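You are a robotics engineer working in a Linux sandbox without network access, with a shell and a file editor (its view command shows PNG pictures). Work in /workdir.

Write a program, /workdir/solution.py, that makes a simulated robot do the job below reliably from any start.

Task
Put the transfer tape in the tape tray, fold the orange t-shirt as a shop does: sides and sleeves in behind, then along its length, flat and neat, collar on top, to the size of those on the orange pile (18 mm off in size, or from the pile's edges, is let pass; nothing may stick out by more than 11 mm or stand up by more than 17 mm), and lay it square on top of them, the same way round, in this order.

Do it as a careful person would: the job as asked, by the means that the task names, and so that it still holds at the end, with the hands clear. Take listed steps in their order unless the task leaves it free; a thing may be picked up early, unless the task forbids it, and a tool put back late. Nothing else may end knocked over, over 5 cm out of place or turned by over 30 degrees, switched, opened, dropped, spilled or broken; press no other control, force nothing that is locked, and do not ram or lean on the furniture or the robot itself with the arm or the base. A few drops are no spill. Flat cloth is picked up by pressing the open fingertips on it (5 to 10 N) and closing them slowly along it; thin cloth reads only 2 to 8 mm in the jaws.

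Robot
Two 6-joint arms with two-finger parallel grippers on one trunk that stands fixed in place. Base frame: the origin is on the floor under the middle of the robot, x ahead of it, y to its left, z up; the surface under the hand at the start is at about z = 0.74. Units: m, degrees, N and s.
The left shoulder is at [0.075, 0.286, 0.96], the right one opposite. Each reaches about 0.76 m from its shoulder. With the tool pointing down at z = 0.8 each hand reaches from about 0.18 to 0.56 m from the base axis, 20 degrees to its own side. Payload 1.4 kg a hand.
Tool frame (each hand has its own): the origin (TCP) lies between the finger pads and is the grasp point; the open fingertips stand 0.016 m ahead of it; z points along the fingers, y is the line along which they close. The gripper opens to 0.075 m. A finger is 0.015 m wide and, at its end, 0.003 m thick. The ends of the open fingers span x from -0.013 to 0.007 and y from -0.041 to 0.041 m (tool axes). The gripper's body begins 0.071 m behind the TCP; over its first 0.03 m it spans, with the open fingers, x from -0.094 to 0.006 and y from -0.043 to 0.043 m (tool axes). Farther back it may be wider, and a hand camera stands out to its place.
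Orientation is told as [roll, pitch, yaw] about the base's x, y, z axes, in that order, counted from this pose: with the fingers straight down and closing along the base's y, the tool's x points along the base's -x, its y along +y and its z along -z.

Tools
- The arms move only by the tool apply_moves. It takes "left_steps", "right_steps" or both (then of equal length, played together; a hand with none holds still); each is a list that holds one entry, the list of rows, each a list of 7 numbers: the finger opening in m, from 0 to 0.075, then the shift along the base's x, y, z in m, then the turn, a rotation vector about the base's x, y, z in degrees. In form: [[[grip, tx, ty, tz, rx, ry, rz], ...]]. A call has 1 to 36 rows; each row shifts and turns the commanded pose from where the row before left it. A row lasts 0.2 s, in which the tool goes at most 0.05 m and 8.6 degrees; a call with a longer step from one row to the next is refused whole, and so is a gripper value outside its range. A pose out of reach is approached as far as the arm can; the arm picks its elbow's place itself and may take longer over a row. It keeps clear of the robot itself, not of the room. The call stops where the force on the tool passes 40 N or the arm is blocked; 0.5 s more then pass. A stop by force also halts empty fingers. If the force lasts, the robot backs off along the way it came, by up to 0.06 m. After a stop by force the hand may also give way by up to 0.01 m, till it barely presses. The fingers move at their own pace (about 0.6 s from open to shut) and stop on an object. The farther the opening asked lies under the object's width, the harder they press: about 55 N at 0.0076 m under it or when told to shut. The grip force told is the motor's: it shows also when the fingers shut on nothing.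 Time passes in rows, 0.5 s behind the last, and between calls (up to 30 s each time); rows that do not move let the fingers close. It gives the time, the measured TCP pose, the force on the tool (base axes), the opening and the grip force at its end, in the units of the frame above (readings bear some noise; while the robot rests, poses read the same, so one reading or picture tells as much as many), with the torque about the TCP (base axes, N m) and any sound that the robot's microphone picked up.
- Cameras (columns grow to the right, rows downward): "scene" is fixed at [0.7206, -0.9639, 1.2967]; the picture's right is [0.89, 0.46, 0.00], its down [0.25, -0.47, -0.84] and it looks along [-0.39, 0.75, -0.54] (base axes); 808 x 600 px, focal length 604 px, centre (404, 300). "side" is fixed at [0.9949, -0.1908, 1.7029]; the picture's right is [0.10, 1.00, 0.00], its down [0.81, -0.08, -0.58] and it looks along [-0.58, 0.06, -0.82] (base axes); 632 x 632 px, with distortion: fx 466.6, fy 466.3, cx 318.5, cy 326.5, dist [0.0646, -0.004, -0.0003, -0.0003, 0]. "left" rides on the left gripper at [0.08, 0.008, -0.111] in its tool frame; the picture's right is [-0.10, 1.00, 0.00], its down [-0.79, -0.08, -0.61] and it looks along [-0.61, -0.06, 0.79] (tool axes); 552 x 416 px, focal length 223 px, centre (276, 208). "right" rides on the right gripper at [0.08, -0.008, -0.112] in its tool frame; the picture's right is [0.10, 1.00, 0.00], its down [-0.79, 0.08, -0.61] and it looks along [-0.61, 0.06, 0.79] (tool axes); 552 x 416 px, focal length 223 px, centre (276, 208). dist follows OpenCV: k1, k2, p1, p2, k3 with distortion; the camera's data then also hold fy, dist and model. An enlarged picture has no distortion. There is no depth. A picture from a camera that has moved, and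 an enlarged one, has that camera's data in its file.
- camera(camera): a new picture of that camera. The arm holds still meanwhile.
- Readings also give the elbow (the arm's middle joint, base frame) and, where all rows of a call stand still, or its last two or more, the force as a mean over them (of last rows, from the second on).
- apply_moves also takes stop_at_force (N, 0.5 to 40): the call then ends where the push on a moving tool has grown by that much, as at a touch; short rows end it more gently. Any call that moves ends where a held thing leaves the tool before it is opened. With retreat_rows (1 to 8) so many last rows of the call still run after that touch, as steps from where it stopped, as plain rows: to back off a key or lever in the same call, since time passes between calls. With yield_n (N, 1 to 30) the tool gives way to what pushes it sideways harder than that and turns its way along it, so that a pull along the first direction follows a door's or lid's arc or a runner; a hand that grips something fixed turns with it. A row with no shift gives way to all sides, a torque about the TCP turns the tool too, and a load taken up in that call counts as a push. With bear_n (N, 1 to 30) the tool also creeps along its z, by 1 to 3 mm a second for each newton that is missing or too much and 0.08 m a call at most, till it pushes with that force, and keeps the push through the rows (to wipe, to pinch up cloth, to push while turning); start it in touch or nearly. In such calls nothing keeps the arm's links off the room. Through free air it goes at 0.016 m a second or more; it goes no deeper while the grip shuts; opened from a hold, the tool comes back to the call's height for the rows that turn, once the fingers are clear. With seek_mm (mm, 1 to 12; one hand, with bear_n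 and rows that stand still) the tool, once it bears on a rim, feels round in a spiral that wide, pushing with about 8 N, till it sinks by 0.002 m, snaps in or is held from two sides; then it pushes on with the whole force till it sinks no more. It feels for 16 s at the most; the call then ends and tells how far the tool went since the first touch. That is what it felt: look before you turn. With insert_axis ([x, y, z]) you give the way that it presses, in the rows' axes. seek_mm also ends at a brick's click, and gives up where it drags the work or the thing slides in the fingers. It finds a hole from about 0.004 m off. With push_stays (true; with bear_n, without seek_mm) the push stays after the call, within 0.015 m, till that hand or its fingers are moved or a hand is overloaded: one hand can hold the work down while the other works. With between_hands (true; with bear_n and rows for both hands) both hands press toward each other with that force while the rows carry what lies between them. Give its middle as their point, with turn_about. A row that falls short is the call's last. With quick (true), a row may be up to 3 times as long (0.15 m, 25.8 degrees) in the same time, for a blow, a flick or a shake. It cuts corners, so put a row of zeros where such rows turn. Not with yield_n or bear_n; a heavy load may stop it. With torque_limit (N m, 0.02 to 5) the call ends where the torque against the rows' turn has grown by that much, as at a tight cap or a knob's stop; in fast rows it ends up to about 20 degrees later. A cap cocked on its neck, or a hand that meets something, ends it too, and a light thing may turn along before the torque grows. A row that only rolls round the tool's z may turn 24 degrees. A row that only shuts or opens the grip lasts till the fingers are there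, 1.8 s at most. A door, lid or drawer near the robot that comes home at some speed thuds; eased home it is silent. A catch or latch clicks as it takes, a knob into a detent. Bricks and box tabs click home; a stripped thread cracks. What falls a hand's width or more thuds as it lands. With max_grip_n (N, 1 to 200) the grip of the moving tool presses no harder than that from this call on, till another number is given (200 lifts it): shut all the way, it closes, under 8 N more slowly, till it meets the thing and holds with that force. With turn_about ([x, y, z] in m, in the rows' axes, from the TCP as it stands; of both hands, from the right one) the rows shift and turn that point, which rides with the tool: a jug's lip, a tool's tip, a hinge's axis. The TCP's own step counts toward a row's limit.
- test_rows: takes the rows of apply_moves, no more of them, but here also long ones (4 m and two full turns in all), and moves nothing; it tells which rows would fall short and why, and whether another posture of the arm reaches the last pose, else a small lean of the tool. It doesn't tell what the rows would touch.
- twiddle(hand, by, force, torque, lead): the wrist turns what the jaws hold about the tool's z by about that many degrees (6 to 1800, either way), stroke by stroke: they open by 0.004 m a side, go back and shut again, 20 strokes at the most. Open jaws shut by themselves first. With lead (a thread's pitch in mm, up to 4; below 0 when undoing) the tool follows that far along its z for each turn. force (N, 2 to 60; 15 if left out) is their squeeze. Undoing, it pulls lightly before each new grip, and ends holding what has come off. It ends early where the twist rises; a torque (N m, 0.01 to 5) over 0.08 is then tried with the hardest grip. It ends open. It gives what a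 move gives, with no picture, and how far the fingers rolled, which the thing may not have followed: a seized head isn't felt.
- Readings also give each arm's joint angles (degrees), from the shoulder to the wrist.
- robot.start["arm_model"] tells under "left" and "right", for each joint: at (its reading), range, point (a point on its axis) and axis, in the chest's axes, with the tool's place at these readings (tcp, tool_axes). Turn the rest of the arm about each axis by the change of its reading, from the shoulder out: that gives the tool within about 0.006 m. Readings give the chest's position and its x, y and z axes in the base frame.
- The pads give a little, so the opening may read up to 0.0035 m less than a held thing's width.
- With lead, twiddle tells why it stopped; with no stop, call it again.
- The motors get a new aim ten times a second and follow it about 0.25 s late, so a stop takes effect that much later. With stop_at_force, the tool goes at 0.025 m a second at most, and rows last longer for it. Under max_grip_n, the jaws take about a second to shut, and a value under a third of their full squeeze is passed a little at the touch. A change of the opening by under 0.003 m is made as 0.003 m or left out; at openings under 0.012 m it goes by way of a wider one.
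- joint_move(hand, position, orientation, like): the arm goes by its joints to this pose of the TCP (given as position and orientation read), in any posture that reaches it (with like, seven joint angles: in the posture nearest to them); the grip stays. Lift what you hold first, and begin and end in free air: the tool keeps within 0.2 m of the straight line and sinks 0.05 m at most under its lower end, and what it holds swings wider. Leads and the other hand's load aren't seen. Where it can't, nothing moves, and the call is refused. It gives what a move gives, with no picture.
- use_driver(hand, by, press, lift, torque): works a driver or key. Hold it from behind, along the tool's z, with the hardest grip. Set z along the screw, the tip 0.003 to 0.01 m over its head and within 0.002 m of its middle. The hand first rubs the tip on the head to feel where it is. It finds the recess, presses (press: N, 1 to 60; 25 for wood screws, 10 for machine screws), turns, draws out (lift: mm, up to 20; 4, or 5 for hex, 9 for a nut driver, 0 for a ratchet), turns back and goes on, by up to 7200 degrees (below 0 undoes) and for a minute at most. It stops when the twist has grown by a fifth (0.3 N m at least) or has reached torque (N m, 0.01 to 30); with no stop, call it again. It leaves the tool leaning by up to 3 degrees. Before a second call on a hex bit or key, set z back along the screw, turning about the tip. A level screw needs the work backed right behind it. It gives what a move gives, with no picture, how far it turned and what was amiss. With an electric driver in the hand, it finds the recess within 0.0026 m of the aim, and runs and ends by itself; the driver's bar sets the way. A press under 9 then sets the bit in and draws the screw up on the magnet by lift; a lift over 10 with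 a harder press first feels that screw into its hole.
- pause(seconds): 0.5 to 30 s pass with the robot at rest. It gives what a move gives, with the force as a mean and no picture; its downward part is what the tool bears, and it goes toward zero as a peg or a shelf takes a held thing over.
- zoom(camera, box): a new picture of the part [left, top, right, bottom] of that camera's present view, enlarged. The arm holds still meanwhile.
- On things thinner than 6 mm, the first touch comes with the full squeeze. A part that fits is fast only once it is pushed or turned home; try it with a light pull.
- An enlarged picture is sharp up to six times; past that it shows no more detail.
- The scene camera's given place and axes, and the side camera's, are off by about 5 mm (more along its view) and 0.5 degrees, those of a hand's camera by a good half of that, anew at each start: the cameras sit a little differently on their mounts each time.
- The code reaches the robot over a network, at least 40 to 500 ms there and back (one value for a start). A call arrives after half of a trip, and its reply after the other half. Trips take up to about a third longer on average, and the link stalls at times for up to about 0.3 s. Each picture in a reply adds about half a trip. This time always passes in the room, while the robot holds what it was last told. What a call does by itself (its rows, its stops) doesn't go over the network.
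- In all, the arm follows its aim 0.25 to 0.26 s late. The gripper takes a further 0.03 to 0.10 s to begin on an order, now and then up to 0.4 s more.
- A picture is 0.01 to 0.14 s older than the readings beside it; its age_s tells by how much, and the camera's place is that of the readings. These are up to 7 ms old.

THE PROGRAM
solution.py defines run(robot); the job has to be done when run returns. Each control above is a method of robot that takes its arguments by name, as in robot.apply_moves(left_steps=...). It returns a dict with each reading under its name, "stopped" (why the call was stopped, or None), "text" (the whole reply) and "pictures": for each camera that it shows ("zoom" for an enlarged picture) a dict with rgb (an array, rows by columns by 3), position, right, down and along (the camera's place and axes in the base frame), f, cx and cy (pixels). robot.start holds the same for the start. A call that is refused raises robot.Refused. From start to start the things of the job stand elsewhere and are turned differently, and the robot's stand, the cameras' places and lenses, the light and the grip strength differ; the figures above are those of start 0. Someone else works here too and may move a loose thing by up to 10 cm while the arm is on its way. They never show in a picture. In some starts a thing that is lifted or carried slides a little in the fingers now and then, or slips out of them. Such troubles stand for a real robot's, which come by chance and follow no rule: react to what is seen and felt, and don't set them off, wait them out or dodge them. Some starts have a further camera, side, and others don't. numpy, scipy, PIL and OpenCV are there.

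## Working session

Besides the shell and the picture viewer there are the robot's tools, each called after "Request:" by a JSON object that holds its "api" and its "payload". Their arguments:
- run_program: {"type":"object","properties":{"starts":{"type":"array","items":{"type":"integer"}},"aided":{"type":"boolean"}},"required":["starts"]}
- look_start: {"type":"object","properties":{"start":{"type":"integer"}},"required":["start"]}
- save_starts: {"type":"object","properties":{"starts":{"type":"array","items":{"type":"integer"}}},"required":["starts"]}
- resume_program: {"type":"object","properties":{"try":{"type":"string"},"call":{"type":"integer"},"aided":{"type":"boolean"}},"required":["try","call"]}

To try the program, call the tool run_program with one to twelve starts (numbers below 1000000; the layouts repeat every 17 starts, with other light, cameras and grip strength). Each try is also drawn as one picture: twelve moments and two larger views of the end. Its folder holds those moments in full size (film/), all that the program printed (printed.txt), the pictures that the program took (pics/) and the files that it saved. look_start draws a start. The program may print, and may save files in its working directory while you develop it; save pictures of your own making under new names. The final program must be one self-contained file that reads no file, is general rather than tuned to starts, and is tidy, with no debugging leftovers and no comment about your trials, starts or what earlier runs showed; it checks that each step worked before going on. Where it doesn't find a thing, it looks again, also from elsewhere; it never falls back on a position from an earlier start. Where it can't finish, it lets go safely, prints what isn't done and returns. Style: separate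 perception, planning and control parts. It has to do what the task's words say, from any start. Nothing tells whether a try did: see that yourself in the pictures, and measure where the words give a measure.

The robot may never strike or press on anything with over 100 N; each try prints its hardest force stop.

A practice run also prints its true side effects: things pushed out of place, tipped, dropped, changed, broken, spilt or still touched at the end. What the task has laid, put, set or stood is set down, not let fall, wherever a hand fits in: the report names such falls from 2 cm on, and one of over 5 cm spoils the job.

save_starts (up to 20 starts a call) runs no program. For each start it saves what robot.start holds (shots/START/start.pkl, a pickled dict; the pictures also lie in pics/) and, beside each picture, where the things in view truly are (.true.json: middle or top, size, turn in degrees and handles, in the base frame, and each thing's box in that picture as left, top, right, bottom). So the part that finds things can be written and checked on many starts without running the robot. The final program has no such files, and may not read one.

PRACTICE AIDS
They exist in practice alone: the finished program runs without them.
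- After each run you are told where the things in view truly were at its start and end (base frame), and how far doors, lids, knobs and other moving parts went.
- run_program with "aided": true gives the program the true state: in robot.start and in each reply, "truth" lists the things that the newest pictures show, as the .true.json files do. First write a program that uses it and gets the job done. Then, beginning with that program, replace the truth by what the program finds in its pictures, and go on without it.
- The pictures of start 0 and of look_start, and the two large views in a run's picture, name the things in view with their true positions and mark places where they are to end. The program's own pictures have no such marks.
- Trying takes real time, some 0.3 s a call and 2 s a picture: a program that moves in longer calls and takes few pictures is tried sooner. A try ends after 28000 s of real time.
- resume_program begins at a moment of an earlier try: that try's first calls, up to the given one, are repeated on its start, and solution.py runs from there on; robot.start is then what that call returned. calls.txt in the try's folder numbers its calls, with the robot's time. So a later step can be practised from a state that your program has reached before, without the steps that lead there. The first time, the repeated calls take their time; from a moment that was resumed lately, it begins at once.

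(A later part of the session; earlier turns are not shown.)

```bash
cd /workdir/src; cat f_job.py
```

```text
# ---------------------------------------------------------------- the job

ATTEMPTS = 4
# Looks at the flat shirt: the spot on it, distance, twist of the tool and slant.
SURVEY_LOOKS = (((0.42, 0.13), 0.24, 80, (15, 0)), ((0.40, 0.10), 0.32, 0, (15, 0)),
                ((0.19, 0.20), 0.2, -30, (20, 15)), ((0.12, 0.21), 0.24, -90, (0, 0)),
                ((0.03, 0.09), 0.22, 20, (0, 0)), ((0.13, 0.2), 0.22, 80, (0, -10)),
                ((0.2, 0.08), 0.36, 45, (0, 0)))
# Looks at the shirt on its way: twist of the tool, slant and distance.
CLOTH_LOOKS = ((60, (5, 0), 0.32), (-20, (0, 0), 0.34), (100, (20, 10), 0.32), (-70, (0, -10), 0.36),
               (20, (25, -10), 0.38))
# Looks at a folded shirt: twist of the tool and slant.
PACKET_LOOKS = ((-70, (0, -20)), (0, (0, 0)), (70, (0, 20)))


class Job:
    def __init__(self, robot):
        self.hands = Hands(robot)
        self.planner = self.hands.planner
        self.shirt = self.tape = self.hub = self.packet = None

    def look_at(self, targets, distance, twist=0., slant=(0., 0.), floor=0.83):
        """Pictures of one point for each hand given, taken together."""
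        divide = (targets['left'][1] + targets['right'][1]) / 2 if len(targets) == 2 else None
        poses = {hand: self.planner.view_pose(hand, at_height(target, TABLE), distance, twist, slant, divide, floor)
                 for hand, target in targets.items()}
        self.hands.travel(poses, WIDE_OPEN)
        return self.hands.look(targets)

    def look_over_table(self, x=0.42, twist=0.):
        return [view for y in (0.45, 0.14)
                for view in self.look_at({hand: (x, SIDE[hand] * y) for hand in HANDS}, 0.42, twist)]

    def search(self, name, find, views=()):
        """Looks for a thing in the views at hand, then all over the table."""
        found = find(views) if views else None
        for x, twist in ((0.42, 0), (0.55, 60), (0.3, -60)):
            if found is None:
                found = find(self.look_over_table(x, twist))
        if found is None:
            raise Trouble(f'the {name} is not to be seen')
        return found

    def survey(self):
        """Finds the shirt, by it the errors of both arms, and then the other things."""
        for attempt in range(ATTEMPTS):
            views = self.look_over_table(0.42 + 0.03 * attempt, 20 * attempt)
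            shirt = match_shape(cloth_map(views, CLOTH), SHIRT, range(-180, 180, 4))[0]
            for (u, v), distance, twist, slant in SURVEY_LOOKS:
                spots = sorted([shirt.at(u, v), shirt.at(u, -v)], key=lambda spot: -spot[1])
                views += self.look_at(dict(zip(HANDS, spots)), distance, twist, slant, 0.81)
            self.shirt, misfits = calibrate({'left': views[::2], 'right': views[1::2]}, shirt)
            log('shirt', self.shirt.origin, self.shirt.heading, np.round(misfits, 1), [a.errors.round(1).tolist() for a in self.hands.arms.values()])  # DEV
            if len(misfits) >= len(views) - 3 and np.percentile(misfits, 80) < 2:
                break
        else:
            raise Trouble('the shirt is not seen lying flat')
        self.planner.tray = self.search('tray', find_tray, views)
        self.tape = self.search('tape', find_tape, views)
        self.measure_pile(views)

    def look_round(self, target, find):
        """Looks at a folded shirt from three sides, and from farther off if it isn't found."""
        for attempt in range(ATTEMPTS):
            views = [self.look_at({'right': target}, 0.34 + 0.03 * attempt, twist + 10 * attempt, slant, 0.87)[0]
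                     for twist, slant in PACKET_LOOKS]
            try:
                return find(views)
            except Trouble:
                log('   not found:', __import__('sys').exc_info()[1])  # DEV
                if attempt == ATTEMPTS - 1:
                    raise

    def measure_pile(self, views):
        near = self.search('pile', lambda views: find_other_cloth(views, self.shirt), views)
        self.planner.pile, self.hub = self.look_round(near, lambda views: find_pile(views, near))
        log('pile', self.planner.pile.frame.origin, self.planner.pile.frame.heading, np.round(self.planner.pile[1:4], 4))  # DEV

    def check_pile(self):
        """Measures the pile anew if its print is no longer where it was."""
        views = self.look_at({'right': self.hub}, 0.34, floor=0.87)
        with suppress(Trouble):
            log('   hub moved', find_hub(views, self.hub, self.hub[2:]) - self.hub)  # DEV
            if length(find_hub(views, self.hub, self.hub[2:]) - self.hub) < 0.012:
                return
        self.planner.pile, self.hub = self.look_round(self.hub, lambda views: find_pile(views, self.hub))

    # ---- the tape

    def put_tape_away(self):
        """Brings the roll to the tray, by way of the table's middle if no one hand reaches both."""
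        nudged = [np.zeros(3)]
        for _ in range(3 * ATTEMPTS):
            owner = 'left' if self.planner.tray.frame.origin[1] > 0 else 'right'
            views = self.look_at({owner: self.planner.tray.frame.origin}, 0.27)
            tray = self.planner.tray = self.search('tray', find_tray, views)
            if outside(self.tape.centre, tray) < 0:
                self.tape = self.search('tape', find_tape, views)
            log('tape', self.tape, 'tray', tray.frame.origin, 'beyond %.3f' % outside(self.tape.centre, tray), TAP.truth.get('transfer tape', {}).get('centre'))  # DEV
            stayed_flat = length(self.tape.centre - nudged[-1]) < 0.008 and not self.tape.on_edge
            if self.planner.upset(self.tape) and not stayed_flat and len(nudged) <= ATTEMPTS:
                nudged.append(self.tape.centre)
                views = self.nudge_tape()
            elif outside(self.tape.centre, tray) < -0.012:
                return
            else:
                views = self.move_tape(owner)
            self.tape = self.search('tape', find_tape, views)
        raise Trouble('the tape does not get into the tray')

    def nudge_tape(self):
        """One try at laying an upset roll flat, after a look from straight above; gives pictures of the place."""
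        hand = 'left' if self.tape.centre[1] > 0 else 'right'
        self.hands.rest([other for other in HANDS if other != hand])
        self.tape = self.search('tape', find_tape, self.look_at({hand: self.tape.centre}, 0.24))
        log('   nudge', self.tape, TAP.truth.get('transfer tape', {}).get('centre'))  # DEV
        if self.planner.upset(self.tape):
            self.hands.stroke(self.planner.nudge(hand, self.tape))
        views = self.look_at({hand: self.tape.centre}, 0.24)
        self.hands.rest([hand])
        return views

    def move_tape(self, owner):
        """Takes the roll to the tray, or else to where the hand on the tray's side reaches it."""
        tray, hand = self.planner.tray, owner
        grips = self.planner.roll_grips(hand, [self.tape.centre, tray.frame.origin + 0.003 * UP])
        if not grips:
            tray, hand = None, next(hand for hand in HANDS if hand != owner)
            grips = self.planner.roll_grips(hand, [self.tape.centre, HANDOVER])
        if not grips:
            raise Trouble('the tape is out of reach')
        self.hands.rest([other for other in HANDS if other != hand])
        views = self.carry_tape(hand, *grips, tray)
        self.hands.rest([hand] if hand != owner else [])
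        return views

    def carry_tape(self, hand, grip, goal, tray):
        """One try at moving the roll; gives pictures of where the try ended."""
        hands = self.hands
        hands.hover({hand: grip}, WIDE_OPEN)
        views = hands.look([hand])
        seen = find_tape(views)
        log('   grip', hand, grip[0], grip[1][:, 2], 'seen', seen)  # DEV
        if seen is None or length(seen.centre - self.tape.centre) > 0.022:
            return views
        grip = grip[0] + seen.centre - self.tape.centre, grip[1]
        hands.settle({hand: raised(grip, 0.025)})
        hands.settle({hand: grip})
        hands.grip([hand], 0, max_grip_n=15)
        taken = hands.pose(hand)
        log('   taken', taken[0], hands.gap(hand))  # DEV
        goal = raised(goal, taken[0][2] - grip[0][2])
        if hands.ferry(hand, taken, goal) and tray and not tray_is_under(hands.look([hand])[0], tray):
            log('   tray gone')  # DEV
            hands.ferry(hand, goal, taken)
            goal = taken
        hands.set_down(hand, goal)
        return self.look_at({hand: hands.pose(hand)[0]}, 0.24)

    # ---- looking at the shirt

    @property
    def width(self):
        return self.planner.pile.width - 0.002

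    def see_cloth(self, shape, spots, measure=lambda *seen: None):
        """Looks at the shirt, more and more, till its known outline is found and can be measured."""
        views, expected = [], self.shirt
        for twist, slant, distance in CLOTH_LOOKS:
            views += self.look_at({hand: self.shirt.at(*spot) for hand, spot in spots.items()}, distance, twist, slant)
            if len(views) >= 2 * len(spots):
                frame, agreement = match_shape(cloth_map(views, CLOTH, self.planner.pile), shape,
                                               expected.heading + np.arange(-30, 31, 3))
                log('   seen', frame.origin, frame.heading, agreement)  # DEV
                if agreement > 0.6:
                    with suppress(Trouble):
                        outline = outline_of(views, CLOTH + 0.002, self.planner.pile)
                        self.shirt = fit_shape(outline, frame, shape)
                        return Cloth(self.shirt, shape, measure(self.shirt, outline, self.width / 2))
        raise Trouble('the shirt does not lie as it should')

    def see_flat(self):
        return self.see_cloth(SHIRT, {'left': (0.36, 0), 'right': (0.12, 0)})

    def see_open_side(self):
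        return self.see_cloth(folded_outline(left=self.width / 2), {'left': (0.36, -0.01), 'right': (0.12, -0.03)},
                              measure_open_side)

    def see_strip(self):
        """The shirt with both sides in; its frame then lies midway between the folds."""
        half = self.width / 2
        strip = self.see_cloth(folded_outline(half, half), {'left': (0.32, 0), 'right': (0.05, 0)}, measure_strip)
        self.shirt, width, shoulders = strip.marks
        log('strip', self.shirt.origin, self.shirt.heading, 'width %.4f' % width, shoulders)  # DEV
        truth(self.shirt)  # DEV
        return Cloth(self.shirt, strip.shape, (width, shoulders))

    def see_packet(self):
        self.hands.rest(['left'])
        self.packet = self.look_round(self.shirt.origin, lambda views: find_packet(views, self.shirt))
        log('packet', self.packet.frame.origin, self.packet.frame.heading, 'turned', self.packet.frame.heading - self.shirt.heading, np.round(self.packet[1:4], 4))  # DEV
        truth(self.packet.frame)  # DEV
        self.shirt = self.packet.frame
        return self.packet

    def see_on_pile(self):
        pile = self.planner.pile
        return self.look_round(pile.frame.origin, lambda views: find_on_pile(views, self.packet, pile))

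    # ---- handling the shirt

    def handle(self, see, act, cloth=None):
        """Acts on the shirt as it was seen; after a mishap, lets go, looks again and tries anew."""
        for attempt in range(ATTEMPTS):
            try:
                return act(see() if attempt or not cloth else cloth, attempt)
            except Mishap as mishap:
                log('   MISHAP', mishap)  # DEV
                print(f'A try failed: {mishap}.')
                self.hands.let_go()
                if attempt == ATTEMPTS - 1:
                    raise

    def approach(self, cloth, paths, opening, attempt):
        """Brings the hands over the paths' beginning; on a first try, checks that the shirt still lies there."""
        log('   plan %.2f' % self.planner.last[0], self.planner.last[1])  # DEV
        self.hands.hover(step_of(paths, 0), opening)
        if not attempt and not lies_at(self.hands.look(paths), cloth.frame, cloth.shape, self.planner.pile):
            raise Mishap('the shirt was moved')

    def take(self, cloth, paths, opening, thickness, attempt):
        self.approach(cloth, paths, opening + DEEPER * attempt, attempt)
        self.hands.pinch(step_of(paths, 0), thickness * 0.9 ** attempt)

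    def slide_into_place(self, see, plan, cloth=None):
        """Slides the shirt till it is seen where the plan wants it; gives that last sight of it."""
        def slide(cloth, attempt):
            paths, goal = plan(cloth)
            self.approach(cloth, paths, 0.07, attempt)
            self.hands.slide(paths)
            return goal

        for _ in range(ATTEMPTS):
            self.shirt = goal = self.handle(see, slide, cloth)
            cloth = see()
            middle = cloth.shape.mean(0)
            log('slid to', goal.at(*middle), goal.heading, 'off', cloth.frame.at(*middle) - goal.at(*middle), cloth.frame.heading - goal.heading)  # DEV
            if (abs(wrap(cloth.frame.heading - goal.heading)) < 12
                    and length(cloth.frame.at(*middle) - goal.at(*middle)) < 0.035):
                return cloth
        raise Trouble('the shirt does not slide into place')

    def flip(self, shirt, attempt):
        paths, laid = self.planner.flip(shirt.frame, self.width / 2)
        self.take(shirt, paths, 0.034, THICK_PINCH, attempt)
        self.hands.carry(step_of(paths, slice(6)), 0.18)
        self.hands.carry(step_of(paths, slice(5, None)), 0.14)
        self.hands.release(HANDS)
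        self.shirt = laid

    def fold_side(self, shirt, attempt):
        fold, hem_corner, cuff = shirt.marks
        log('flipped', self.shirt.origin, self.shirt.heading, 'near', self.shirt.local(fold.origin), fold.heading, 'hem', self.shirt.local(hem_corner), 'sleeve', self.shirt.local(cuff.origin))  # DEV
        paths = self.planner.side_fold(fold, hem_corner, cuff, self.width, DEEPER * attempt)
        self.take(shirt, paths, 0.03, THIN_PINCH, attempt)
        self.hands.carry(paths, 0.12)
        self.hands.stroke_out(step_of(paths, -1), 0.035 * fold.across, 0.04 * fold.across + 0.02 * fold.along)
        self.shirt = Frame(fold.at(0, -self.width / 2), fold.heading)

    def fold_collar(self, strip, attempt):
        width, shoulders = strip.marks
        grips = {hand: point + [0.02 + DEEPER * attempt, 0] for hand, point in shoulders.items()}
        paths = self.planner.collar_lift(strip.frame, grips)
        self.take(strip, paths, 0.03, 0.0021, attempt)
        self.hands.carry(paths, 0.14)
        hem = find_hem(outline_of(self.hands.look(HANDS), CLOTH + 0.004, self.planner.pile), strip.frame, width)
        log('   hem', strip.frame.local(hem.origin), hem.heading - strip.frame.heading, grips)  # DEV
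        paths = self.planner.collar_lay(hem, grips, DEEPER * attempt)
        log('   lay', self.planner.last)  # DEV
        self.hands.carry({hand: [self.hands.pose(hand)] + path[:-1] for hand, path in paths.items()}, 0.12)
        self.hands.stroke_out(step_of(paths, -1), 0.08 * hem.along, 0.08 * hem.along)
        self.shirt = Frame(hem.at(-HALF_LENGTH / 2), hem.heading)

    def drag(self, packet, attempt):
        """Tows the folded shirt onto the pile; midway, the left hand's camera tells how to steer it."""
        self.check_pile()
        hands, deeper = self.hands, DEEPER * attempt
        paths, corner = self.planner.drag(packet, deeper)
        hands.swing({'left': self.planner.watch_pose(packet, corner)}, WIDE_OPEN)
        self.take(packet, paths, 0.05, THICK_PINCH, attempt)
        hands.carry(step_of(paths, slice(6)), 0.09)
        hands.tow('right', paths['right'][6:MIDWAY + 1])
        drag_log(self, MIDWAY, paths['right'][MIDWAY])  # DEV
        with suppress(Trouble):
            drift = find_drift(hands.look(['left']), corner, self.planner.pile)
            log('HEM %.1f' % (1000 * drift), 'mid %.1f' % (corner.heading - 45 - self.planner.pile.frame.heading))  # DEV
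            paths = self.planner.drag(packet, deeper, drift)[0]
        hands.tow('right', paths['right'][MIDWAY + 1:])
        hands.settle(step_of(paths, -1))
        hands.release(['right'], 0.03)
        hands.rest(['left'])

    def tug(self, paths, inward):
        """Pinches a corner from outside, with the inner finger all but at rest, and pulls it."""
        log('   plan %.2f' % self.planner.last[0], self.planner.last[1])  # DEV
        self.hands.hover(step_of(paths, 0), 0.04)
        self.hands.pinch(step_of(paths, 0), THIN_PINCH, 0.016 * inward)
        self.hands.carry(paths, 0.05)
        self.hands.settle(step_of(paths, -1))
        self.hands.release(['right'], 0.03)

    # ---- the steps

    def fold_first_side(self):
        """Turns the shirt across, lifts it by the line of one fold and lays it face down with that side on its back."""
        shirt = self.slide_into_place(self.see_flat, self.planner.spin, Cloth(self.shirt, SHIRT, None))
        self.handle(self.see_flat, self.flip, shirt)

    def fold_second_side(self):
        self.handle(self.see_open_side, self.fold_side)

    def fold_in_half(self):
        """Lifts the strip by its shoulders and lays them on the hem, so that the collar comes on top."""
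        self.handle(self.see_strip, self.fold_collar, self.slide_into_place(self.see_strip, self.planner.strip_slide))

    def lay_on_pile(self):
        self.handle(self.see_packet, self.drag, self.slide_into_place(self.see_packet, self.planner.packet_slide))

    def square_on_pile(self):
        """Tugs at the shirt's corners till it lies square; the more tugs it took, the more is let pass."""
        misses = np.zeros(4)
        for tolerance in np.linspace(0.013, 0.016, 5):
            packet, corners = self.see_on_pile()
            deviation = self.planner.deviation(packet)
            log('on pile', np.r_[1000 * self.planner.berth(packet).local(packet.frame.origin), wrap(packet.frame.heading - self.planner.pile.frame.heading), 1000 * deviation].round(1)); on_pile(self)  # DEV
            plan = deviation > tolerance and tolerance < 0.016 and self.planner.tug(packet, corners, misses)
            if not plan:
                break
            paths, inward, corner = plan
            try:
                self.tug(paths, inward)
            except Mishap as mishap:
                log('   MISHAP', mishap)  # DEV
                print(f'A tug failed: {mishap}.')
                self.hands.let_go()
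                misses[corner] += 1
        if deviation > 0.018:
            raise Trouble(f'the shirt lies {1000 * deviation:.0f} mm off the pile')
```

```bash
cd /workdir/src; cat d_plan.py
```

```text
# ---------------------------------------------------------------- planning

MOUNTING_PLATE = (np.array([0, 0, 0.875]), np.array([0.18, 0.44, 0.015]))
FAR_EDGE = 0.735
LINE_OF_SIGHT = unit(np.array([-0.3, 0, 1]))
HANDOVER = np.array([0.42, 0, CLOTH])
CARRY_HEIGHT = 0.04
SHIRT_MIDDLE = 0.23
HALF_LENGTH = 0.243
# Towed by a corner, a folded shirt follows like a trailer this long, askew by these angles on the table and the pile.
TRAILER, SKEW_ON_TABLE, SKEW_ON_PILE = 0.2, 38, 44
# The step of that way at which it is checked, the angle that it lags behind a trailer there, and its last corner then.
MIDWAY, LAG_MIDWAY, LAST_CORNER = 11, 10.5, (0.078, 0.112)
FRICTION_RADIUS = 0.095
# How a folded shirt is tugged at a corner: how far in the fingers pinch, how far off the diagonal they may pull,
# what the cloth takes up of the pull (along and across the shirt), and how likely the layers are to shift.
Corner = namedtuple('Corner', 'inset cone slack risk')
FOLD_CORNER = Corner((0.005, 0.017), 50, (-0.004, 0), 1)
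HEM_CORNER = Corner((0.002, 0.017), 10, (-0.005, 0.004), 2)
LONGEST_TUG = 0.025
CORNERS = (FOLD_CORNER, HEM_CORNER, HEM_CORNER, FOLD_CORNER)
# After a miss, a pinch is set this much farther in from the cloth's edge.
DEEPER = 0.003


def raised(pose, height):
    return pose[0] + height * UP, pose[1]


def step_of(paths, index):
    return {hand: path[index] for hand, path in paths.items()}


def frames_between(start, pivot, place, heading, count=10):
    """The frames of cloth that is turned about a point of its axis while this moves to a place."""
    return [Frame(Frame(start.at(pivot) + share * (2 - share) * (place - start.at(pivot)), angle).at(-pivot), angle)
            for share in np.linspace(0, 1, count) for angle in [start.heading + share * wrap(heading - start.heading)]]


def under_mount(frame, shape):
    """How far a shape reaches in under the plate that the arms stand on."""
    points, (front, side, _) = frame.world(rim(shape)), MOUNTING_PLATE[1]
    return (front - points[np.abs(points[:, 1]) < side, 0]).max(initial=0)


class Planner:
    """Finds poses and paths within the arms' range and clear of the robot, the pile and the tray."""

    def __init__(self, arms):
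        self.arms = arms
        self.pile = self.tray = None

    def boxes(self):
        return [box for box in (self.pile, self.tray) if box]

    def faults(self, tips, axes):
        """For each step of a path, how far it leaves the arms' range or comes too near to something."""
        found, balls = [], {}
        for hand in tips:
            beyond, balls[hand] = self.arms[hand].posture(tips[hand], axes[hand])
            x, z = balls[hand][..., 0], balls[hand][..., 2]
            plate = length(np.maximum(np.abs(balls[hand] - MOUNTING_PLATE[0]) - MOUNTING_PLATE[1], 0))
            column = length(np.maximum(np.abs(balls[hand] - self.arms[hand].base) - 0.04 * UP, 0))
            room = np.min([z - TABLE] + [np.hypot(np.maximum(outside(balls[hand], box), 0), np.maximum(z - box.top, 0))
                                         for box in self.boxes()], 0)
            found += [beyond, 500 * (BALL_RADII + 0.016 - plate), 500 * (BALL_RADII + 0.07 - column)[:, :10],
                      500 * (BALL_RADII + 0.008 - room)[:, 1:], 500 * (BALL_RADII + x - FAR_EDGE)]
        if len(tips) == 2:
            gaps = length(balls['left'][:, :, None] - balls['right'][:, None]) - BALL_RADII[:, None] - BALL_RADII
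            found.append(500 * (0.028 - gaps.min(2)))
        return np.maximum(np.hstack(found), 0)

    def worst_faults(self, hand, tips, axes):
        return self.faults({hand: tips}, {hand: axes}).max(1)

    def eased(self, paths, level=(), fixed=()):
        """Leans and turns the tools as little as it takes to make the fingertips' paths possible.

        At the steps in `level` both fingertips of a hand stay equally high; those in `fixed` stay as they are.
        """
        hands = list(paths)
        count = len(paths[hands[0]])
        tips = {hand: np.array([tip for tip, _ in paths[hand]]) for hand in hands}
        wanted = {hand: np.array([axes for _, axes in paths[hand]]) for hand in hands}
        levelled, free = np.zeros((count, 1)), np.ones((count, 1))
        levelled[list(level)], free[list(fixed)] = 40, 0

        def turned(changes):
            return {hand: turn(change * FLAT) @ turn(change * UP) @ wanted[hand]
                    for hand, change in zip(hands, np.hsplit(changes * free, len(hands)))}

        def costs(x):
            changes = x.reshape(count, -1)
            axes = turned(changes)
            return np.hstack([levelled * np.array([axes[hand][:, 2, 1] for hand in hands]).T,
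                              changes * np.tile([1, 1, 2.5], len(hands)) / 30,
                              np.diff(changes * free, axis=0, prepend=(changes * free)[:1]) / 15,
                              self.faults(tips, axes)]).ravel()

        x = np.zeros(count * 3 * len(hands))
        if self.faults(tips, wanted).max() > 0:
            block = np.ones((len(costs(x)) // count, 3 * len(hands)))
            x = least_squares(costs, x, jac_sparsity=kron(diags([1., 1.], [0, -1], (count, count)), block),
                              x_scale=10., ftol=1e-4, max_nfev=150).x
        axes = turned(x.reshape(count, -1))
        self.last = (self.faults(tips, axes).max(), np.abs(x.reshape(count, -1)).max(0).round())  # DEV
        return {hand: list(zip(tips[hand], axes[hand])) for hand in hands}

    def swing(self, starts, goals, clearance, count=7):
        """Ways through free air round the arms' bases, with a clearance over what lies beneath them."""
        def polar(base, tip, axes):
            azimuth = heading_of(tip - base)
            lean = unit(np.cross(axes[:, 2], UP)) * np.degrees(np.arccos(np.clip(-axes[2, 2], -1, 1)))
            twist = wrap(heading_of(-(turn(-lean) @ axes)[:, 0]) - azimuth)
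            return np.r_[length((tip - base) * FLAT), azimuth, max(tip[2], TABLE + clearance), twist, lean]

        paths = {}
        for hand, goal in goals.items():
            base, paths[hand] = self.arms[hand].base, [starts[hand]]
            for reach, azimuth, z, twist, *lean in np.linspace(polar(base, *starts[hand]), polar(base, *goal), count):
                tip = base + reach * toward(azimuth)
                z = max([z] + [box.top + clearance for box in self.boxes() if outside(tip, box) < 0.06])
                paths[hand].append((at_height(tip, z), turn(lean) @ tool(azimuth + twist)))
            paths[hand].append(goal)
        return {hand: path[1:] for hand, path in self.eased(paths, fixed=[0, -1]).items()}

    def rest_pose(self, hand):
        return at_height(self.arms[hand].base + [0.28, 0.06 * SIDE[hand], 0], 0.9), tool(-50 * SIDE[hand])

    def view_pose(self, hand, target, distance, twist=0., slant=(0., 0.), divide=None, floor=0.83):
        """A pose from which the camera sees the target, on the hand's own side of y = divide.

        The twist of the tool and the slant of the look (outward, inward to the other arm) are wishes,
        counted from the arm's line and mirrored for the right hand.
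        """
        arm, side = self.arms[hand], SIDE[hand]
        azimuth = heading_of(target - arm.base)
        out, left = toward(azimuth), toward(azimuth + 90)
        twists, outward, leftward, scales = np.array(list(product(
            range(-105, 106, 15), range(-21, 57, 7), range(-30, 31, 10), (1, 0.85, 0.7)))).T
        axes = turn(leftward[:, None] * out - outward[:, None] * left) @ turn(twists[:, None] * UP) @ tool(azimuth)
        sight = axes @ LINE_OF_SIGHT
        tips = target - distance * scales[:, None] * sight - axes @ CAMERA
        wished = turn(-side * slant[1] * out - slant[0] * left) @ -UP
        cost = (np.abs(twists - side * twist) / 60 + 4 * length(sight - wished) + 4 * (1 - scales)
                + 5 * self.worst_faults(hand, tips, axes) + 500 * np.maximum(floor - tips[:, 2], 0))
        if divide is not None:
            over = side * (divide - arm.posture(tips, axes)[1][..., 1]) + BALL_RADII + 0.015
            cost += 500 * np.maximum(over.max(1), 0)
        return tips[cost.argmin()], axes[cost.argmin()]

    def roll_grips(self, hand, places):
        """Poses that hold the roll at the places, all with the least lean that reaches them, or None."""
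        twists, options = np.arange(-100, 101, 10), []
        for lean in range(0, 57, 4):
            poses, total = [], lean / 20
            for place in places:
                yaws = heading_of(place - self.arms[hand].base) + twists
                axes = np.array([tool(yaw, lean, yaw) for yaw in yaws])
                tips = place + (0.009 + lean / 20000) * UP + 0.008 * axes[..., 2] * FLAT
                fingers = tips + np.array([-0.045, 0.045])[:, None, None] * axes[..., 1]
                cost = np.abs(twists) / 90 + sum(500 * np.maximum(0.012 - outside(fingers, box).min(0), 0)
                                                 for box in self.boxes() if outside(place, box) > 0)
                cost += sum(5 * self.worst_faults(hand, tips + rise * UP, axes) for rise in (0, CARRY_HEIGHT))
                poses.append((tips[cost.argmin()], axes[cost.argmin()]))
                total += cost.min()
            options.append((total, poses))
        total, poses = min(options, key=lambda option: option[0])
        return poses if total < 12 else None

    def upset(self, roll):
        """Whether the roll stands on edge, or is so near the tray's rim that it may lean on it."""
        return roll.on_edge or abs(outside(roll.centre, self.tray)) < 0.035

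    def nudge(self, hand, roll):
        """A stroke away from the tray's rim and just over it that lays an upset roll flat.

        Against a roll on edge it rises, as the roll's top does when it tips.
        """
        way = unit((roll.centre - self.tray.frame.origin) * FLAT) * np.sign(outside(roll.centre, self.tray))
        steps = ((-0.048, 0), (-0.018, 0), (0.012, 0))
        if roll.on_edge:
            way, steps = roll.axis * np.sign(roll.axis @ way), ((-0.04, -0.002), (-0.022, 0.002), (0.018, 0.025))
        middle = at_height(roll.centre, self.tray.top + 0.009)
        axes = tool(heading_of(middle - self.arms[hand].base))
        return self.eased({hand: [(middle + reach * way + rise * UP, axes) for reach, rise in steps]})

    def crowding(self, frames, outline):
        """How much cloth that passes through the frames would rub on the pile or the tray, or leave the table."""
        points = np.array([frame.world(rim(outline)) for frame in frames])
        room = np.min([outside(points, box) for box in self.boxes()] + [FAR_EDGE - points[..., 0]], 0).min(1)
        return (np.maximum(0.03 - room, 0) ** 2).sum() / 0.01 ** 2

    def slide(self, frames, contacts):
        """Paths of fingertips that bear on the cloth at (u, v, yaw) and keep it taut on its way through the frames."""
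        middle, paths = np.mean(list(contacts.values()), 0)[:2], {}
        for hand, (*spot, yaw) in contacts.items():
            paths[hand] = [(frame.at(*spot + 0.006 * min(1, step / 3) * unit(spot - middle)), tool(frame.heading + yaw))
                           for step, frame in enumerate(frames)]
        return self.eased(paths, level=range(len(frames)))

    def spin(self, shirt):
        """Turns the flat shirt to lie across the robot's front, collar to the right."""
        options = [frames_between(shirt.frame, SHIRT_MIDDLE, np.array([0.4, y, CLOTH]), 95)
                   for y in np.arange(-0.14, 0.15, 0.01)]
        frames = min(options, key=lambda frames: self.crowding(frames + 3 * frames[-1:], SHIRT)
                     + 20 * abs(frames[-1].at(SHIRT_MIDDLE)[1]))
        return self.slide(frames, {'left': (0.36, 0.125, -35), 'right': (0.075, -0.15, -65)}), frames[-1]

    def flip(self, shirt, fold):
        """Lifts the shirt by the line of its far fold and lays it face down, that fold next to the robot."""
        laid = Frame([0.195 + fold, shirt.at(SHIRT_MIDDLE)[1] - SHIRT_MIDDLE], 90)
        paths = {}
        for hand, u in (('left', 0.45), ('right', 0.05)):
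            start, end = shirt.at(u, -fold - 0.003), laid.at(u + 0.004 * SIDE[hand], fold)
            top = np.array([0.62, end[1], CLOTH + 0.385])
            tips = [start + share * (top - start) * [share, share, 1] for share in (0, 0.08, 0.3, 0.55, 0.8, 1)]
            tips += [end + 0.01 * UP + share * (top - end - 0.01 * UP) for share in (0.85, 0.65, 0.45, 0.27, 0.12, 0)]
            yaws = np.interp(range(12), [0, 5], [shirt.heading - 90, 0]) - 90 * SIDE[hand]
            leans = np.interp(range(12), [7, 11], [0, 25])
            paths[hand] = [(tip, tool(yaw, lean, 180)) for tip, yaw, lean in zip(tips, yaws, leans)]
        return self.eased(paths, level=[0]), laid

    def fold_over(self, fold, grips):
        """Arches from points, gripped at a yaw that changes on the way, over a line at a distance from the fold."""
        paths = {}
        for hand, (start, width, first, last, lean, height) in grips.items():
            radius = -fold.local(start)[1] - width - 0.015
            paths[hand] = [(start + radius * (1 - np.cos(angle)) * fold.across
                            + (0.55 * radius * np.sin(angle) + height * min(1, angle)) * UP,
                            tool(fold.heading + np.interp(angle, [0.4, 2.6], [first, last]),
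                                 lean * angle / np.pi, fold.heading + 90))
                           for angle in np.radians([0, 25, 60, 90, 120, 150, 180])]
        return self.eased(paths, level=[0])

    def side_fold(self, fold, hem_corner, cuff, width, deeper):
        """Folds the second side in by the hem's corner and the sleeve's tip; a little narrower at the sleeve."""
        tip = cuff.at(0.021 + deeper, 0.015 + deeper)
        yaw = min(range(0, -36, -5), key=lambda yaw: -yaw / 5 + self.worst_faults(
            'right', tip[None], tool(fold.heading + yaw, 15, fold.heading + yaw)[None])[0])
        log('   sleeve yaw', yaw)  # DEV
        return self.fold_over(fold, {
            'left': (hem_corner + (0.015 + deeper) * (fold.across - fold.along), width, -180, -180, 0, 0.018),
            'right': (tip, width - 0.005, yaw, yaw / 2, 15, 0.027)})

    def strip_slide(self, strip):
        """Turns the strip to where both hands can fold it along its length."""
        options = []
        for heading, y in product(range(36, 61, 4), np.arange(-0.26, 0.05, 0.015)):
            fold = Frame([0.25, y], heading)
            frames = frames_between(strip.frame, 0.35, fold.at(0.41), heading)
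            options.append((self.crowding(frames + 3 * [frames[-1], fold], strip.shape)
                            + (abs(y + 0.17) / 0.05) ** 2 + (abs(heading - 42) / 10) ** 2, frames))
        frames = min(options, key=lambda option: option[0])[1]
        return self.slide(frames, {'left': (0.4, 0, -90), 'right': (0.05, 0, -90)}), frames[-1]

    def shoulders(self, frame, grips, steps, level=()):
        """Paths of the hands that hold the shoulders, through steps of (advance, height, lean)."""
        return self.eased({hand: [(frame.at(u + advance, v - 0.003 * SIDE[hand] * (height > 0)) + height * UP,
                                   turn(lean * frame.across) @ tool(frame.heading - 90 - 25 * SIDE[hand]))
                                  for advance, height, lean in steps] for hand, (u, v) in grips.items()}, level)

    def collar_lift(self, strip, grips):
        """Lifts the strip by its shoulders, which draws the hem nearer."""
        return self.shoulders(strip, grips, [(0, 0, 0), (0, 0.03, 0), (-0.012, 0.12, 0), (-0.04, 0.21, 0),
                                             (-0.08, 0.265, 0)], [0])

    def collar_lay(self, hem, grips, deeper):
        """Lays the lifted shoulders on the hem (a frame at its middle), the collar flush with it.

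        They are laid a little to the left, since towing the folded shirt shifts its upper half to the right.
        """
        return self.shoulders(hem, {hand: (-u - 0.044 - 2 * deeper, v + 0.011) for hand, (u, v) in grips.items()},
                              [(-0.19, 0.165, 0), (-0.13, 0.145, 7), (-0.065, 0.1, 13), (-0.015, 0.05, 20),
                               (0, 0.037, 20), (0, 0.031, 20)])

    def packet_slide(self, packet):
        """Brings the folded shirt to where its way onto the pile begins."""
        pile = self.pile.frame
        options = [frames_between(packet.frame, 0, pile.at(0.155 - back, 0.36), pile.heading + 45)
                   for back in np.arange(0, 0.1, 0.01)]
        frames = min(options, key=lambda frames: self.crowding(frames[-1:], footprint(packet))
                     + 100 * length(frames[-1].origin - options[0][-1].origin))
        return self.slide(frames, {'right': (0, 0, -45)}), frames[-1]

    def berth(self, packet):
        """Where the folded shirt belongs: on the pile, a little way out if its fold would touch the robot's mount."""
        pile = self.pile.frame
        return Frame(pile.at(np.clip(under_mount(pile, packet.shape) - 0.004, 0, 0.008)), pile.heading)

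    def drag(self, packet, deeper, drift=0.):
        """Tows the folded shirt by the right end of its fold up onto the pile, so that it ends in line with it.

        Gives the path, and a frame at the place that the shirt's last corner should have at the step MIDWAY.
        From there on the path swerves to make up for that corner's drift to the side.
        """
        grip, top = corners_of(packet.shape)[0] + [0.005 + deeper, 0.016 + deeper], self.pile.top
        goal = self.berth(packet)
        first, last = toward(packet.frame.heading + SKEW_ON_TABLE), toward(goal.heading + SKEW_ON_PILE)
        start, end = packet.frame.at(*grip) + TRAILER * first, goal.at(*grip + [0.001, 0]) + TRAILER * last
        way = length(end - start)
        knots = np.array([start, start - 0.3 * way * first, end + 0.45 * way * last, end])
        t = np.linspace(0, 1, 16)[:, None]
        axle = np.hstack([(1 - t) ** 3, 3 * t * (1 - t) ** 2, 3 * t ** 2 * (1 - t), t ** 3]) @ knots
        ahead = unit(np.hstack([(1 - t) ** 2, 2 * t * (1 - t), t ** 2]) @ np.diff(knots, axis=0))
        tips, headings = axle + TRAILER * ahead, heading_of(-ahead) - SKEW_ON_TABLE
        gone = np.r_[0, np.cumsum(length(np.diff(tips, axis=0)))]
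        hitch = Frame(tips[MIDWAY], headings[MIDWAY] - LAG_MIDWAY)
        swerve = np.clip(drift, -0.04, 0.02) * unit(np.cross(UP, tips[-1] - tips[MIDWAY]))
        tips[MIDWAY:] += np.sin(np.linspace(0, np.pi, len(tips) - MIDWAY))[:, None] * swerve
        tips[:, 2] = np.interp(gone, [0, 0.07, gone[-1] - 0.08, gone[-1]], [CLOTH, top + 0.06, top + 0.06, top + 0.018])
        path = [(tip, tool(heading - 90)) for tip, heading in zip(tips, headings)]
        return self.eased({'right': path}, level=[0]), Frame(hitch.at(*LAST_CORNER - grip), hitch.heading + 45)

    def watch_pose(self, packet, corner):
        """Where the left hand looks at the towed shirt's last corner, out of the right hand's way."""
        return self.view_pose('left', corner.at(-0.02, -0.11), 0.44, twist=-60, slant=(25, -15),
                              divide=packet.frame.origin[1] - 0.02, floor=0.87)

    def deviation(self, packet):
        """How far the edges of the shirt on the pile lie from where they belong."""
        outline = footprint(self.pile)
        return max(np.abs(self.berth(packet).local(packet.frame.world(outline)) - outline).max(),
                   under_mount(packet.frame, packet.shape) - 0.016)

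    def tug(self, packet, corners, misses):
        """The largest of the outward pulls at corners that together square the shirt on the pile, or None.

        A corner is left alone where it is out of reach, and is shunned after misses at it.
        """
        frame, goal, yaw = packet.frame, self.berth(packet), packet.frame.heading - 90
        leans = np.arange(-35, 26, 5)
        leaning = np.array([tool(yaw, lean, yaw) for lean in leans])
        grips, pulls, effects = {}, [], []
        for index, (corner, kind, diagonal) in enumerate(zip(corners, CORNERS, DIAGONALS)):
            inset = np.add(kind.inset, DEEPER * misses[index])
            tip = at_height(corner - inset * diagonal @ frame.axes, self.pile.top + 0.012)
            awkward = self.worst_faults('right', np.tile(tip, (len(leans), 1)), leaning) + np.abs(leans) / 60
            log('   corner', index, tip, awkward.min().round(1))  # DEV
            if awkward.min() > 10:
                continue
            grips[index], lever = (tip, leaning[awkward.argmin()]), (tip - frame.origin) * FLAT
            for angle in range(-kind.cone, kind.cone + 1, 10):
                shift = toward(heading_of(lever) + angle)
                spin = np.cross(lever, shift) / FRICTION_RADIUS ** 2
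                pulls.append(np.outer(np.arange(4) == index, shift + np.cross(spin, lever)))
                effort = 0.1 * (kind.risk + misses[index] + awkward.min() / 2) * length(pulls[-1][index])
                effects.append([*goal.axes @ shift, CORNER_RADIUS * spin[2], effort])
        if not grips:
            return None
        wanted = [*-goal.local(frame.origin), CORNER_RADIUS * np.radians(wrap(goal.heading - frame.heading)), 0]
        ways = 0.9 * np.tensordot(nnls(np.transpose(effects), wanted)[0], pulls, 1)
        best = (length(ways) * np.where(outside(corners, self.pile) > 0.012, 0.3, 1) * (length(ways) > 0.005)).argmax()
        log('   tug at', best, goal.local(grips.get(best, [UP])[0]), 'by', (1000 * ways @ goal.axes.T).round().astype(int).tolist())  # DEV
        if length(ways[best]) < 0.005:
            return None
        (tip, axes), inward = grips[best], -DIAGONALS[best, 0] * frame.along
        slack = CORNERS[best].slack * DIAGONALS[best] @ frame.axes
        end = tip + unit(ways[best]) * min(length(ways[best]), LONGEST_TUG) + slack
        path = [tip, tip + 0.014 * UP + 0.008 * inward, end + 0.014 * UP, end + 0.006 * UP]
        return self.eased({'right': [(point, axes) for point in path]}, level=range(len(path))), inward, best
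```

```bash
cd /workdir/src; cat e_ctl.py; cat a_base.py
```

```text
# ---------------------------------------------------------------- control

ROW_TIME = 0.2
WIDE_OPEN = 0.075
DOWNWARD = [0, 0, -1]
CLEARANCE = 0.1
HOVER_HEIGHT = 0.06
# What the fingers read on a pleat of one layer of cloth, and on one of the shirt's front and back together.
THIN_PINCH, THICK_PINCH = 0.0014, 0.0025


class Hands:
    """Moves both hands in true poses, and takes their pictures."""

    def __init__(self, robot):
        self.robot, self.reply = robot, robot.start
        chest, axes = np.array(robot.start['chest position']), np.array(robot.start['chest axes'])
        self.arms = {}
        for hand in HANDS:
            joints = np.array(robot.start['arm_model'][hand]['point']) @ axes + chest
            self.arms[hand] = Arm(at_height(joints[0], joints[1][2]))
        self.planner = Planner(self.arms)
        self.opening = dict.fromkeys(HANDS, WIDE_OPEN)

    def reading(self, hand):
        axes = Rotation.from_euler('xyz', self.reply[hand + '_orientation'], degrees=True).as_matrix() @ tool(0)
        return np.array(self.reply[hand + '_position']) + axes @ FINGERTIP, axes

    def pose(self, hand):
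        return self.arms[hand].true_pose(self.reading(hand))

    def gap(self, hand):
        return self.reply[hand + '_finger_gap']

    def look(self, hands):
        """A picture of each hand's camera, once the arms have come to rest."""
        for _ in range(4):
            before = [self.reading(hand)[0] for hand in hands]
            self.reply = self.robot.pause(seconds=0.5)
            if length(np.array([self.reading(hand)[0] for hand in hands]) - before).max() < 0.001:
                break
        return [View(self.picture(hand), self.arms[hand], self.reading(hand), self.gap(hand)) for hand in hands]

    def picture(self, hand):
        return self.robot.camera(camera=hand)['pictures'][hand]

    def send(self, rows, **options):
        for first in range(0, max(map(len, rows.values())), 36):
            steps = {hand + '_steps': [np.array(part[first:first + 36], float).tolist()] for hand, part in rows.items()}
            self.reply = self.robot.apply_moves(**steps, **options)
            if self.reply['stopped']:
                break
        self.opening.update({hand: part[-1][0] for hand, part in rows.items()})

    def grip(self, hands, *openings, **options):
        self.send({hand: [[opening] + [0] * 6 for opening in openings] for hand in hands}, **options)

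    def follow(self, paths, speed, opening=None, since=None, **options):
        """Goes through the poses, from where the hands are or by the steps from the poses in `since`."""
        aims = {hand: [self.arms[hand].reading_for(since[hand]) if since else self.reading(hand)]
                + [self.arms[hand].reading_for(pose) for pose in path] for hand, path in paths.items()}
        places = {hand: np.array([tip - axes @ FINGERTIP for tip, axes in aim]) for hand, aim in aims.items()}
        turns = {hand: Rotation.from_matrix([axes for _, axes in aim]) for hand, aim in aims.items()}
        times = np.max([np.maximum(length(np.diff(places[hand], axis=0)) / speed,
                                   np.degrees((turns[hand][1:] * turns[hand][:-1].inv()).magnitude()) / 42)
                        for hand in paths], 0)
        clock = np.r_[0, np.cumsum(times + 1e-6)]
        ticks = np.linspace(0, clock[-1], int(np.ceil(clock[-1] / ROW_TIME)) + 1)
        rows = {}
        for hand in paths:
            shifts = np.diff([np.interp(ticks, clock, line) for line in places[hand].T]).T
            tools = Slerp(clock, turns[hand])(ticks)
            rows[hand] = np.c_[np.full(len(shifts), self.opening[hand] if opening is None else opening),
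                               shifts, (tools[1:] * tools[:-1].inv()).as_rotvec(degrees=True)]
        self.send(rows, **options)

    def off(self, goals):
        return max(length(self.pose(hand)[0] - goal[0]) for hand, goal in goals.items())

    def settle(self, goals, tolerance=0.002):
        """Makes up for what the soft joints fall short of a pose; tells whether the hands are near it."""
        for share in (1, 1, 0.6):
            if self.off(goals) > tolerance:
                self.follow({hand: [(share * tip + (1 - share) * self.pose(hand)[0], axes)]
                             for hand, (tip, axes) in goals.items()}, 0.08)
        log('   unsettled', *[(1000 * (self.pose(h)[0] - p[0])).round(1) for h, p in goals.items()]) if self.off(goals) > 0.006 else 0  # DEV
        return self.off(goals) < 0.015

    def swing(self, goals, opening=None, clearance=CLEARANCE, speed=0.24):
        self.follow(self.planner.swing({hand: self.pose(hand) for hand in goals}, goals, clearance), speed, opening)
        return self.off(goals) < 0.035

    def rest(self, hands):
        for hand in hands:
            if self.off({hand: self.planner.rest_pose(hand)}) > 0.035:
                self.swing({hand: self.planner.rest_pose(hand)})

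    def travel(self, goals, opening):
        """Goes through free air; where that is held up, one hand after the other, by way of their rests."""
        if not self.swing(goals, opening):
            log('   travel held up', self.off(goals))  # DEV
            self.rest(HANDS)
            if not all([self.swing({hand: goal}, opening) for hand, goal in goals.items()]):
                raise Mishap('a hand does not get to its place')

    def hover(self, poses, opening):
        self.travel({hand: raised(pose, HOVER_HEIGHT) for hand, pose in poses.items()}, opening)

    def bear(self, hands, force):
        """Lets the hands sink till they bear on something with this force."""
        self.send({hand: [[self.opening[hand]] + [0] * 6] * 6 for hand in hands}, bear_n=force, insert_axis=DOWNWARD)

    def press(self, poses, force):
        """Sets the open fingertips down at the poses and bears on them."""
        self.settle({hand: raised(pose, 0.032) for hand, pose in poses.items()}, 0.004)
        if not self.settle({hand: raised(pose, 0.01) for hand, pose in poses.items()}):
            raise Mishap('a hand does not get to its place')
        log('   over', *[(1000 * (self.pose(h)[0] - p[0])).round(1) for h, p in poses.items()])  # DEV
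        self.bear(poses, force)
        log('   bear', *[(1000 * (self.pose(h)[0] - p[0])).round(1) for h, p in poses.items()])  # DEV

    def slide(self, paths):
        """Takes the cloth along under the open fingertips."""
        self.press(step_of(paths, 0), 4)
        self.follow(step_of(paths, slice(1, None)), 0.09, since=step_of(paths, 0), bear_n=4, insert_axis=DOWNWARD)
        log('   slid', *[(1000 * (self.pose(h)[0] - p[-1][0])).round(1) for h, p in paths.items()])  # DEV
        ends = {hand: [(at_height(tip, self.pose(hand)[0][2]), axes)]
                for hand, (tip, axes) in step_of(paths, -1).items()}
        self.follow(ends, 0.05, bear_n=4, insert_axis=DOWNWARD)
        self.withdraw(paths)

    def pinch(self, poses, thickness, creep=np.zeros(3)):
        """Pinches up at least this thickness of cloth and lifts it a little; the hands `creep` as the fingers shut."""
        self.press(poses, 8)
        openings = [*np.arange(max(self.opening[hand] for hand in poses) - 0.01, 0.0115, -0.01), 0]
        step = creep / len(openings) - 1e-4 * UP
        self.send({hand: [[opening, *step, 0, 0, 0] for opening in openings] for hand in poses})
        log('   shut', *[(1000 * (self.pose(h)[0] - p[0])).round(1) for h, p in poses.items()], [self.gap(h) for h in poses])  # DEV
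        self.follow({hand: [raised(self.pose(hand), 0.025)] for hand in poses}, 0.1)
        log('   lift', *[(1000 * (self.pose(h)[0] - p[0])).round(1) for h, p in poses.items()], [self.gap(h) for h in poses])  # DEV
        if min(map(self.gap, poses)) < thickness:
            raise Mishap('the cloth cannot be pinched up')

    def carry(self, paths, speed):
        """Takes pinched cloth along the paths; where the arms are held up, on from the next step."""
        done, count = 1, max(map(len, paths.values()))
        while done < count:
            self.follow(step_of(paths, slice(done, None)), speed)
            log('   carried', *[(1000 * (self.pose(h)[0] - p[-1][0])).round(1) for h, p in paths.items()], [self.gap(h) for h in paths])  # DEV
            done += 1 + np.argmin([self.off(step_of(paths, index)) for index in range(done, count)])
            if not self.holds_cloth(paths) and done < count / 2:
                self.follow(step_of(paths, slice(done - 1, 0, -1)), speed)
                raise Mishap('the cloth slipped from the fingers')

    def tow(self, hand, path):
        """Draws pinched cloth along a path step by step, so that the soft joints keep closely to it."""
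        for pose in path:
            if self.holds_cloth([hand]):
                self.follow({hand: [pose]}, 0.09)

    def holds_cloth(self, hands):
        return min(map(self.gap, hands)) > THIN_PINCH / 2

    def stroke_out(self, ends, *ways):
        """Lets go low over the cloth and moves on, so that the pinched ends lie down flat."""
        self.settle(ends)
        self.grip(ends, 0.02)
        self.follow(self.planner.eased({hand: [(tip + share * way, axes) for share in (0.5, 1)]
                                        for (hand, (tip, axes)), way in zip(ends.items(), ways)}), 0.06)
        self.withdraw(ends)

    def let_go(self):
        """Sets down whatever the hands have shut on, and opens them."""
        tips = {hand: self.pose(hand)[0] for hand in HANDS if self.opening[hand] == 0}
        if tips:
            floors = {hand: max([CLOTH] + [box.top for box in self.planner.boxes() if outside(tip, box) < 0.02])
                      for hand, tip in tips.items()}
            self.follow({hand: [(at_height(tip, floors[hand] + 0.01), self.pose(hand)[1])]
                         for hand, tip in tips.items()}, 0.08)
            self.release(tips, min(max(map(self.gap, tips)) + 0.02, WIDE_OPEN))

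    def holds_roll(self, hand):
        if self.reply['stopped']:
            self.grip([hand], 0)
        return 0.03 < self.gap(hand) < 0.06

    def ferry(self, hand, start, goal):
        """Lifts the roll and takes it over the goal; tells whether it is still in the hand."""
        if self.holds_roll(hand):
            self.settle({hand: raised(start, CARRY_HEIGHT)}, 0.005)
        if self.holds_roll(hand):
            self.swing({hand: raised(goal, CARRY_HEIGHT)}, None, 0.016, 0.16)
        if self.holds_roll(hand):
            self.settle({hand: raised(goal, CARRY_HEIGHT)}, 0.005)
        return self.holds_roll(hand)

    def set_down(self, hand, goal):
        """Sets the roll down and lets go; fingers that have lost it rise before they open."""
        if self.holds_roll(hand):
            self.settle({hand: raised(goal, 0.016)}, 0.004)
        if self.holds_roll(hand):
            self.bear([hand], 2)
        if not self.holds_roll(hand) and self.gap(hand) < 0.006:
            print('The tape is not in the hand.')
            self.withdraw([hand], 0.03)
        log('   down', self.pose(hand)[0], self.gap(hand))  # DEV
        self.release([hand], 0.064, max_grip_n=200)

    def stroke(self, paths):
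        """Draws the shut fingers lightly along a path."""
        self.hover(step_of(paths, 0), 0.002)
        self.settle({hand: raised(path[0], 0.02) for hand, path in paths.items()}, 0.004)
        self.settle(step_of(paths, 0))
        self.follow(step_of(paths, slice(1, None)), 0.04)
        log('   stroked', *[(1000 * (self.pose(h)[0] - p[-1][0])).round(1) for h, p in paths.items()], self.planner.last)  # DEV
        self.withdraw(paths)

    def withdraw(self, hands, distance=0.045):
        poses = {hand: self.pose(hand) for hand in hands}
        self.follow({hand: [(tip + distance * unit(UP - 2 * axes[:, 2]), axes)]
                     for hand, (tip, axes) in poses.items()}, 0.12)

    def release(self, hands, opening=0.022, **options):
        self.grip(hands, opening, **options)
        self.withdraw(hands)


"""Puts the transfer tape in its tray, shop-folds the orange t-shirt and lays it on the pile.

Everything is measured with the two hand cameras.  The arms' own errors are first found
from pictures of the flat shirt, so that all places below are true places in the base frame.
A hand's pose is a pair: the point between its fingertips and the matrix of its tool axes.
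"""
from collections import namedtuple
from contextlib import suppress
from itertools import product

import cv2
import numpy as np
from scipy.optimize import least_squares, nnls
from scipy.sparse import diags, kron
from scipy.spatial.transform import Rotation, Slerp

HANDS = ('left', 'right')
SIDE = {'left': 1, 'right': -1}
UP = np.array([0., 0., 1.])
FLAT = np.array([1., 1., 0.])
TABLE = 0.74
CLOTH = TABLE + 0.002

# Half of the flat shirt's outline, from the back of the neck: (toward the hem, sideways).
HALF_SHIRT = np.array([[0, 0], [-0.002, 0.025], [-0.008, 0.045], [-0.017, 0.058], [-0.004, 0.072],
                       [0.029, 0.157], [0.094, 0.273], [0.106, 0.282], [0.204, 0.221],
                       [0.191, 0.184], [0.484, 0.1825]])
SHOULDER, SLEEVE_TOP, SLEEVE_TIP, CUFF_END, ARMPIT, HEM = HALF_SHIRT[5:]
MIRROR = np.array([1, -1])
SHIRT = np.vstack([HALF_SHIRT * MIRROR, HALF_SHIRT[:0:-1]])
# The corners of a folded shirt: right end of the fold, both ends of the hem, left end of the fold.
DIAGONALS = np.array([[-1, -1], [1, -1], [1, 1], [-1, 1]])
CORNER_RADIUS = 0.14
ROLL_HEIGHT, ROLL_DIAMETER, ROLL_CORE = 0.02, 0.05, 0.035
TRAY_HEIGHT = 0.028

V = {}  # DEV
Box = namedtuple('Box', 'frame length width top shape', defaults=[None])


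class Trouble(Exception):
    """A step cannot be finished."""


class Mishap(Trouble):
    """A try at a step has failed, but the step may be tried anew."""


# ---------------------------------------------------------------- geometry

def dot(a, b):
    return (a * b).sum(-1)


def length(a):
    return np.linalg.norm(a, axis=-1)


def unit(a):
    return a / np.maximum(length(a), 1e-9)[..., None]


def wrap(degrees):
    return (degrees + 180) % 360 - 180


def heading_of(vector):
    return np.degrees(np.arctan2(vector[..., 1], vector[..., 0]))


def toward(heading):
    return np.array([np.cos(np.radians(heading)), np.sin(np.radians(heading)), 0.])


def at_height(point, z):
    return np.array([point[0], point[1], z])


def turn(rotation_vector):
    return Rotation.from_rotvec(rotation_vector, degrees=True).as_matrix()


def tool(yaw, lean=0., lean_heading=0.):
    """Tool axes with the fingers closing across `yaw` and leaning toward `lean_heading`."""
    return turn(lean * toward(lean_heading - 90)) @ turn(yaw * UP) @ np.diag([-1., 1., -1.])


def footprint(box, inset=0.):
    return DIAGONALS * [box.length / 2 - inset, box.width / 2 - inset]


def nearest_side(points, polygon):
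    """Signed distance of points from a counterclockwise polygon, and the nearest side's normal."""
    sides = np.roll(polygon, -1, 0) - polygon
    offsets = points[:, None] - polygon
    offsets = offsets - np.clip(dot(offsets, sides) / dot(sides, sides), 0, 1)[..., None] * sides
    nearest = length(offsets).argmin(1)
    offsets = offsets[np.arange(len(points)), nearest]
    normals = unit(sides[nearest, ::-1] * [1, -1])
    return length(offsets) * np.sign(dot(offsets, normals)), normals


def outside(points, box):
    """How far points lie outside a box's footprint; below zero within it."""
    beyond = np.abs(box.frame.local(points)) - np.array([box.length, box.width]) / 2
    return length(np.maximum(beyond, 0)) + np.minimum(beyond.max(-1), 0)


def rim(polygon, count=12):
    """Points all along a polygon's sides."""
    return np.linspace(polygon, np.roll(polygon, -1, 0), count, endpoint=False).reshape(-1, 2)


def corners_of(shape):
    """The points of a shape that lie farthest toward its four corners, in the order of DIAGONALS."""
    return shape[(shape @ DIAGONALS.T).argmax(0)]


def shoulder_at(v):
    return np.array([np.interp(abs(v), HALF_SHIRT[:8, 1], HALF_SHIRT[:8, 0]), v])


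def folded_outline(right=None, left=None):
    """The shirt's outline with its sides folded in at these distances from its middle."""
    def half(fold):
        return HALF_SHIRT if fold is None else np.vstack([HALF_SHIRT[:5], shoulder_at(fold), [HEM[0], fold]])

    return np.vstack([half(right) * MIRROR, half(left)[:0:-1]])


class Frame:
    """A place on the table, with `along` in its heading and `across` to the left of that."""

    def __init__(self, origin, heading):
        self.origin, self.heading = at_height(origin, CLOTH), float(heading)
        self.along, self.across = toward(heading), toward(heading + 90)
        self.axes = np.array([self.along, self.across])

    def at(self, u, v=0.):
        return self.origin + u * self.along + v * self.across

    def world(self, points):
        return self.origin + np.asarray(points) @ self.axes

    def local(self, points):
        return (points - self.origin) @ self.axes.T
```

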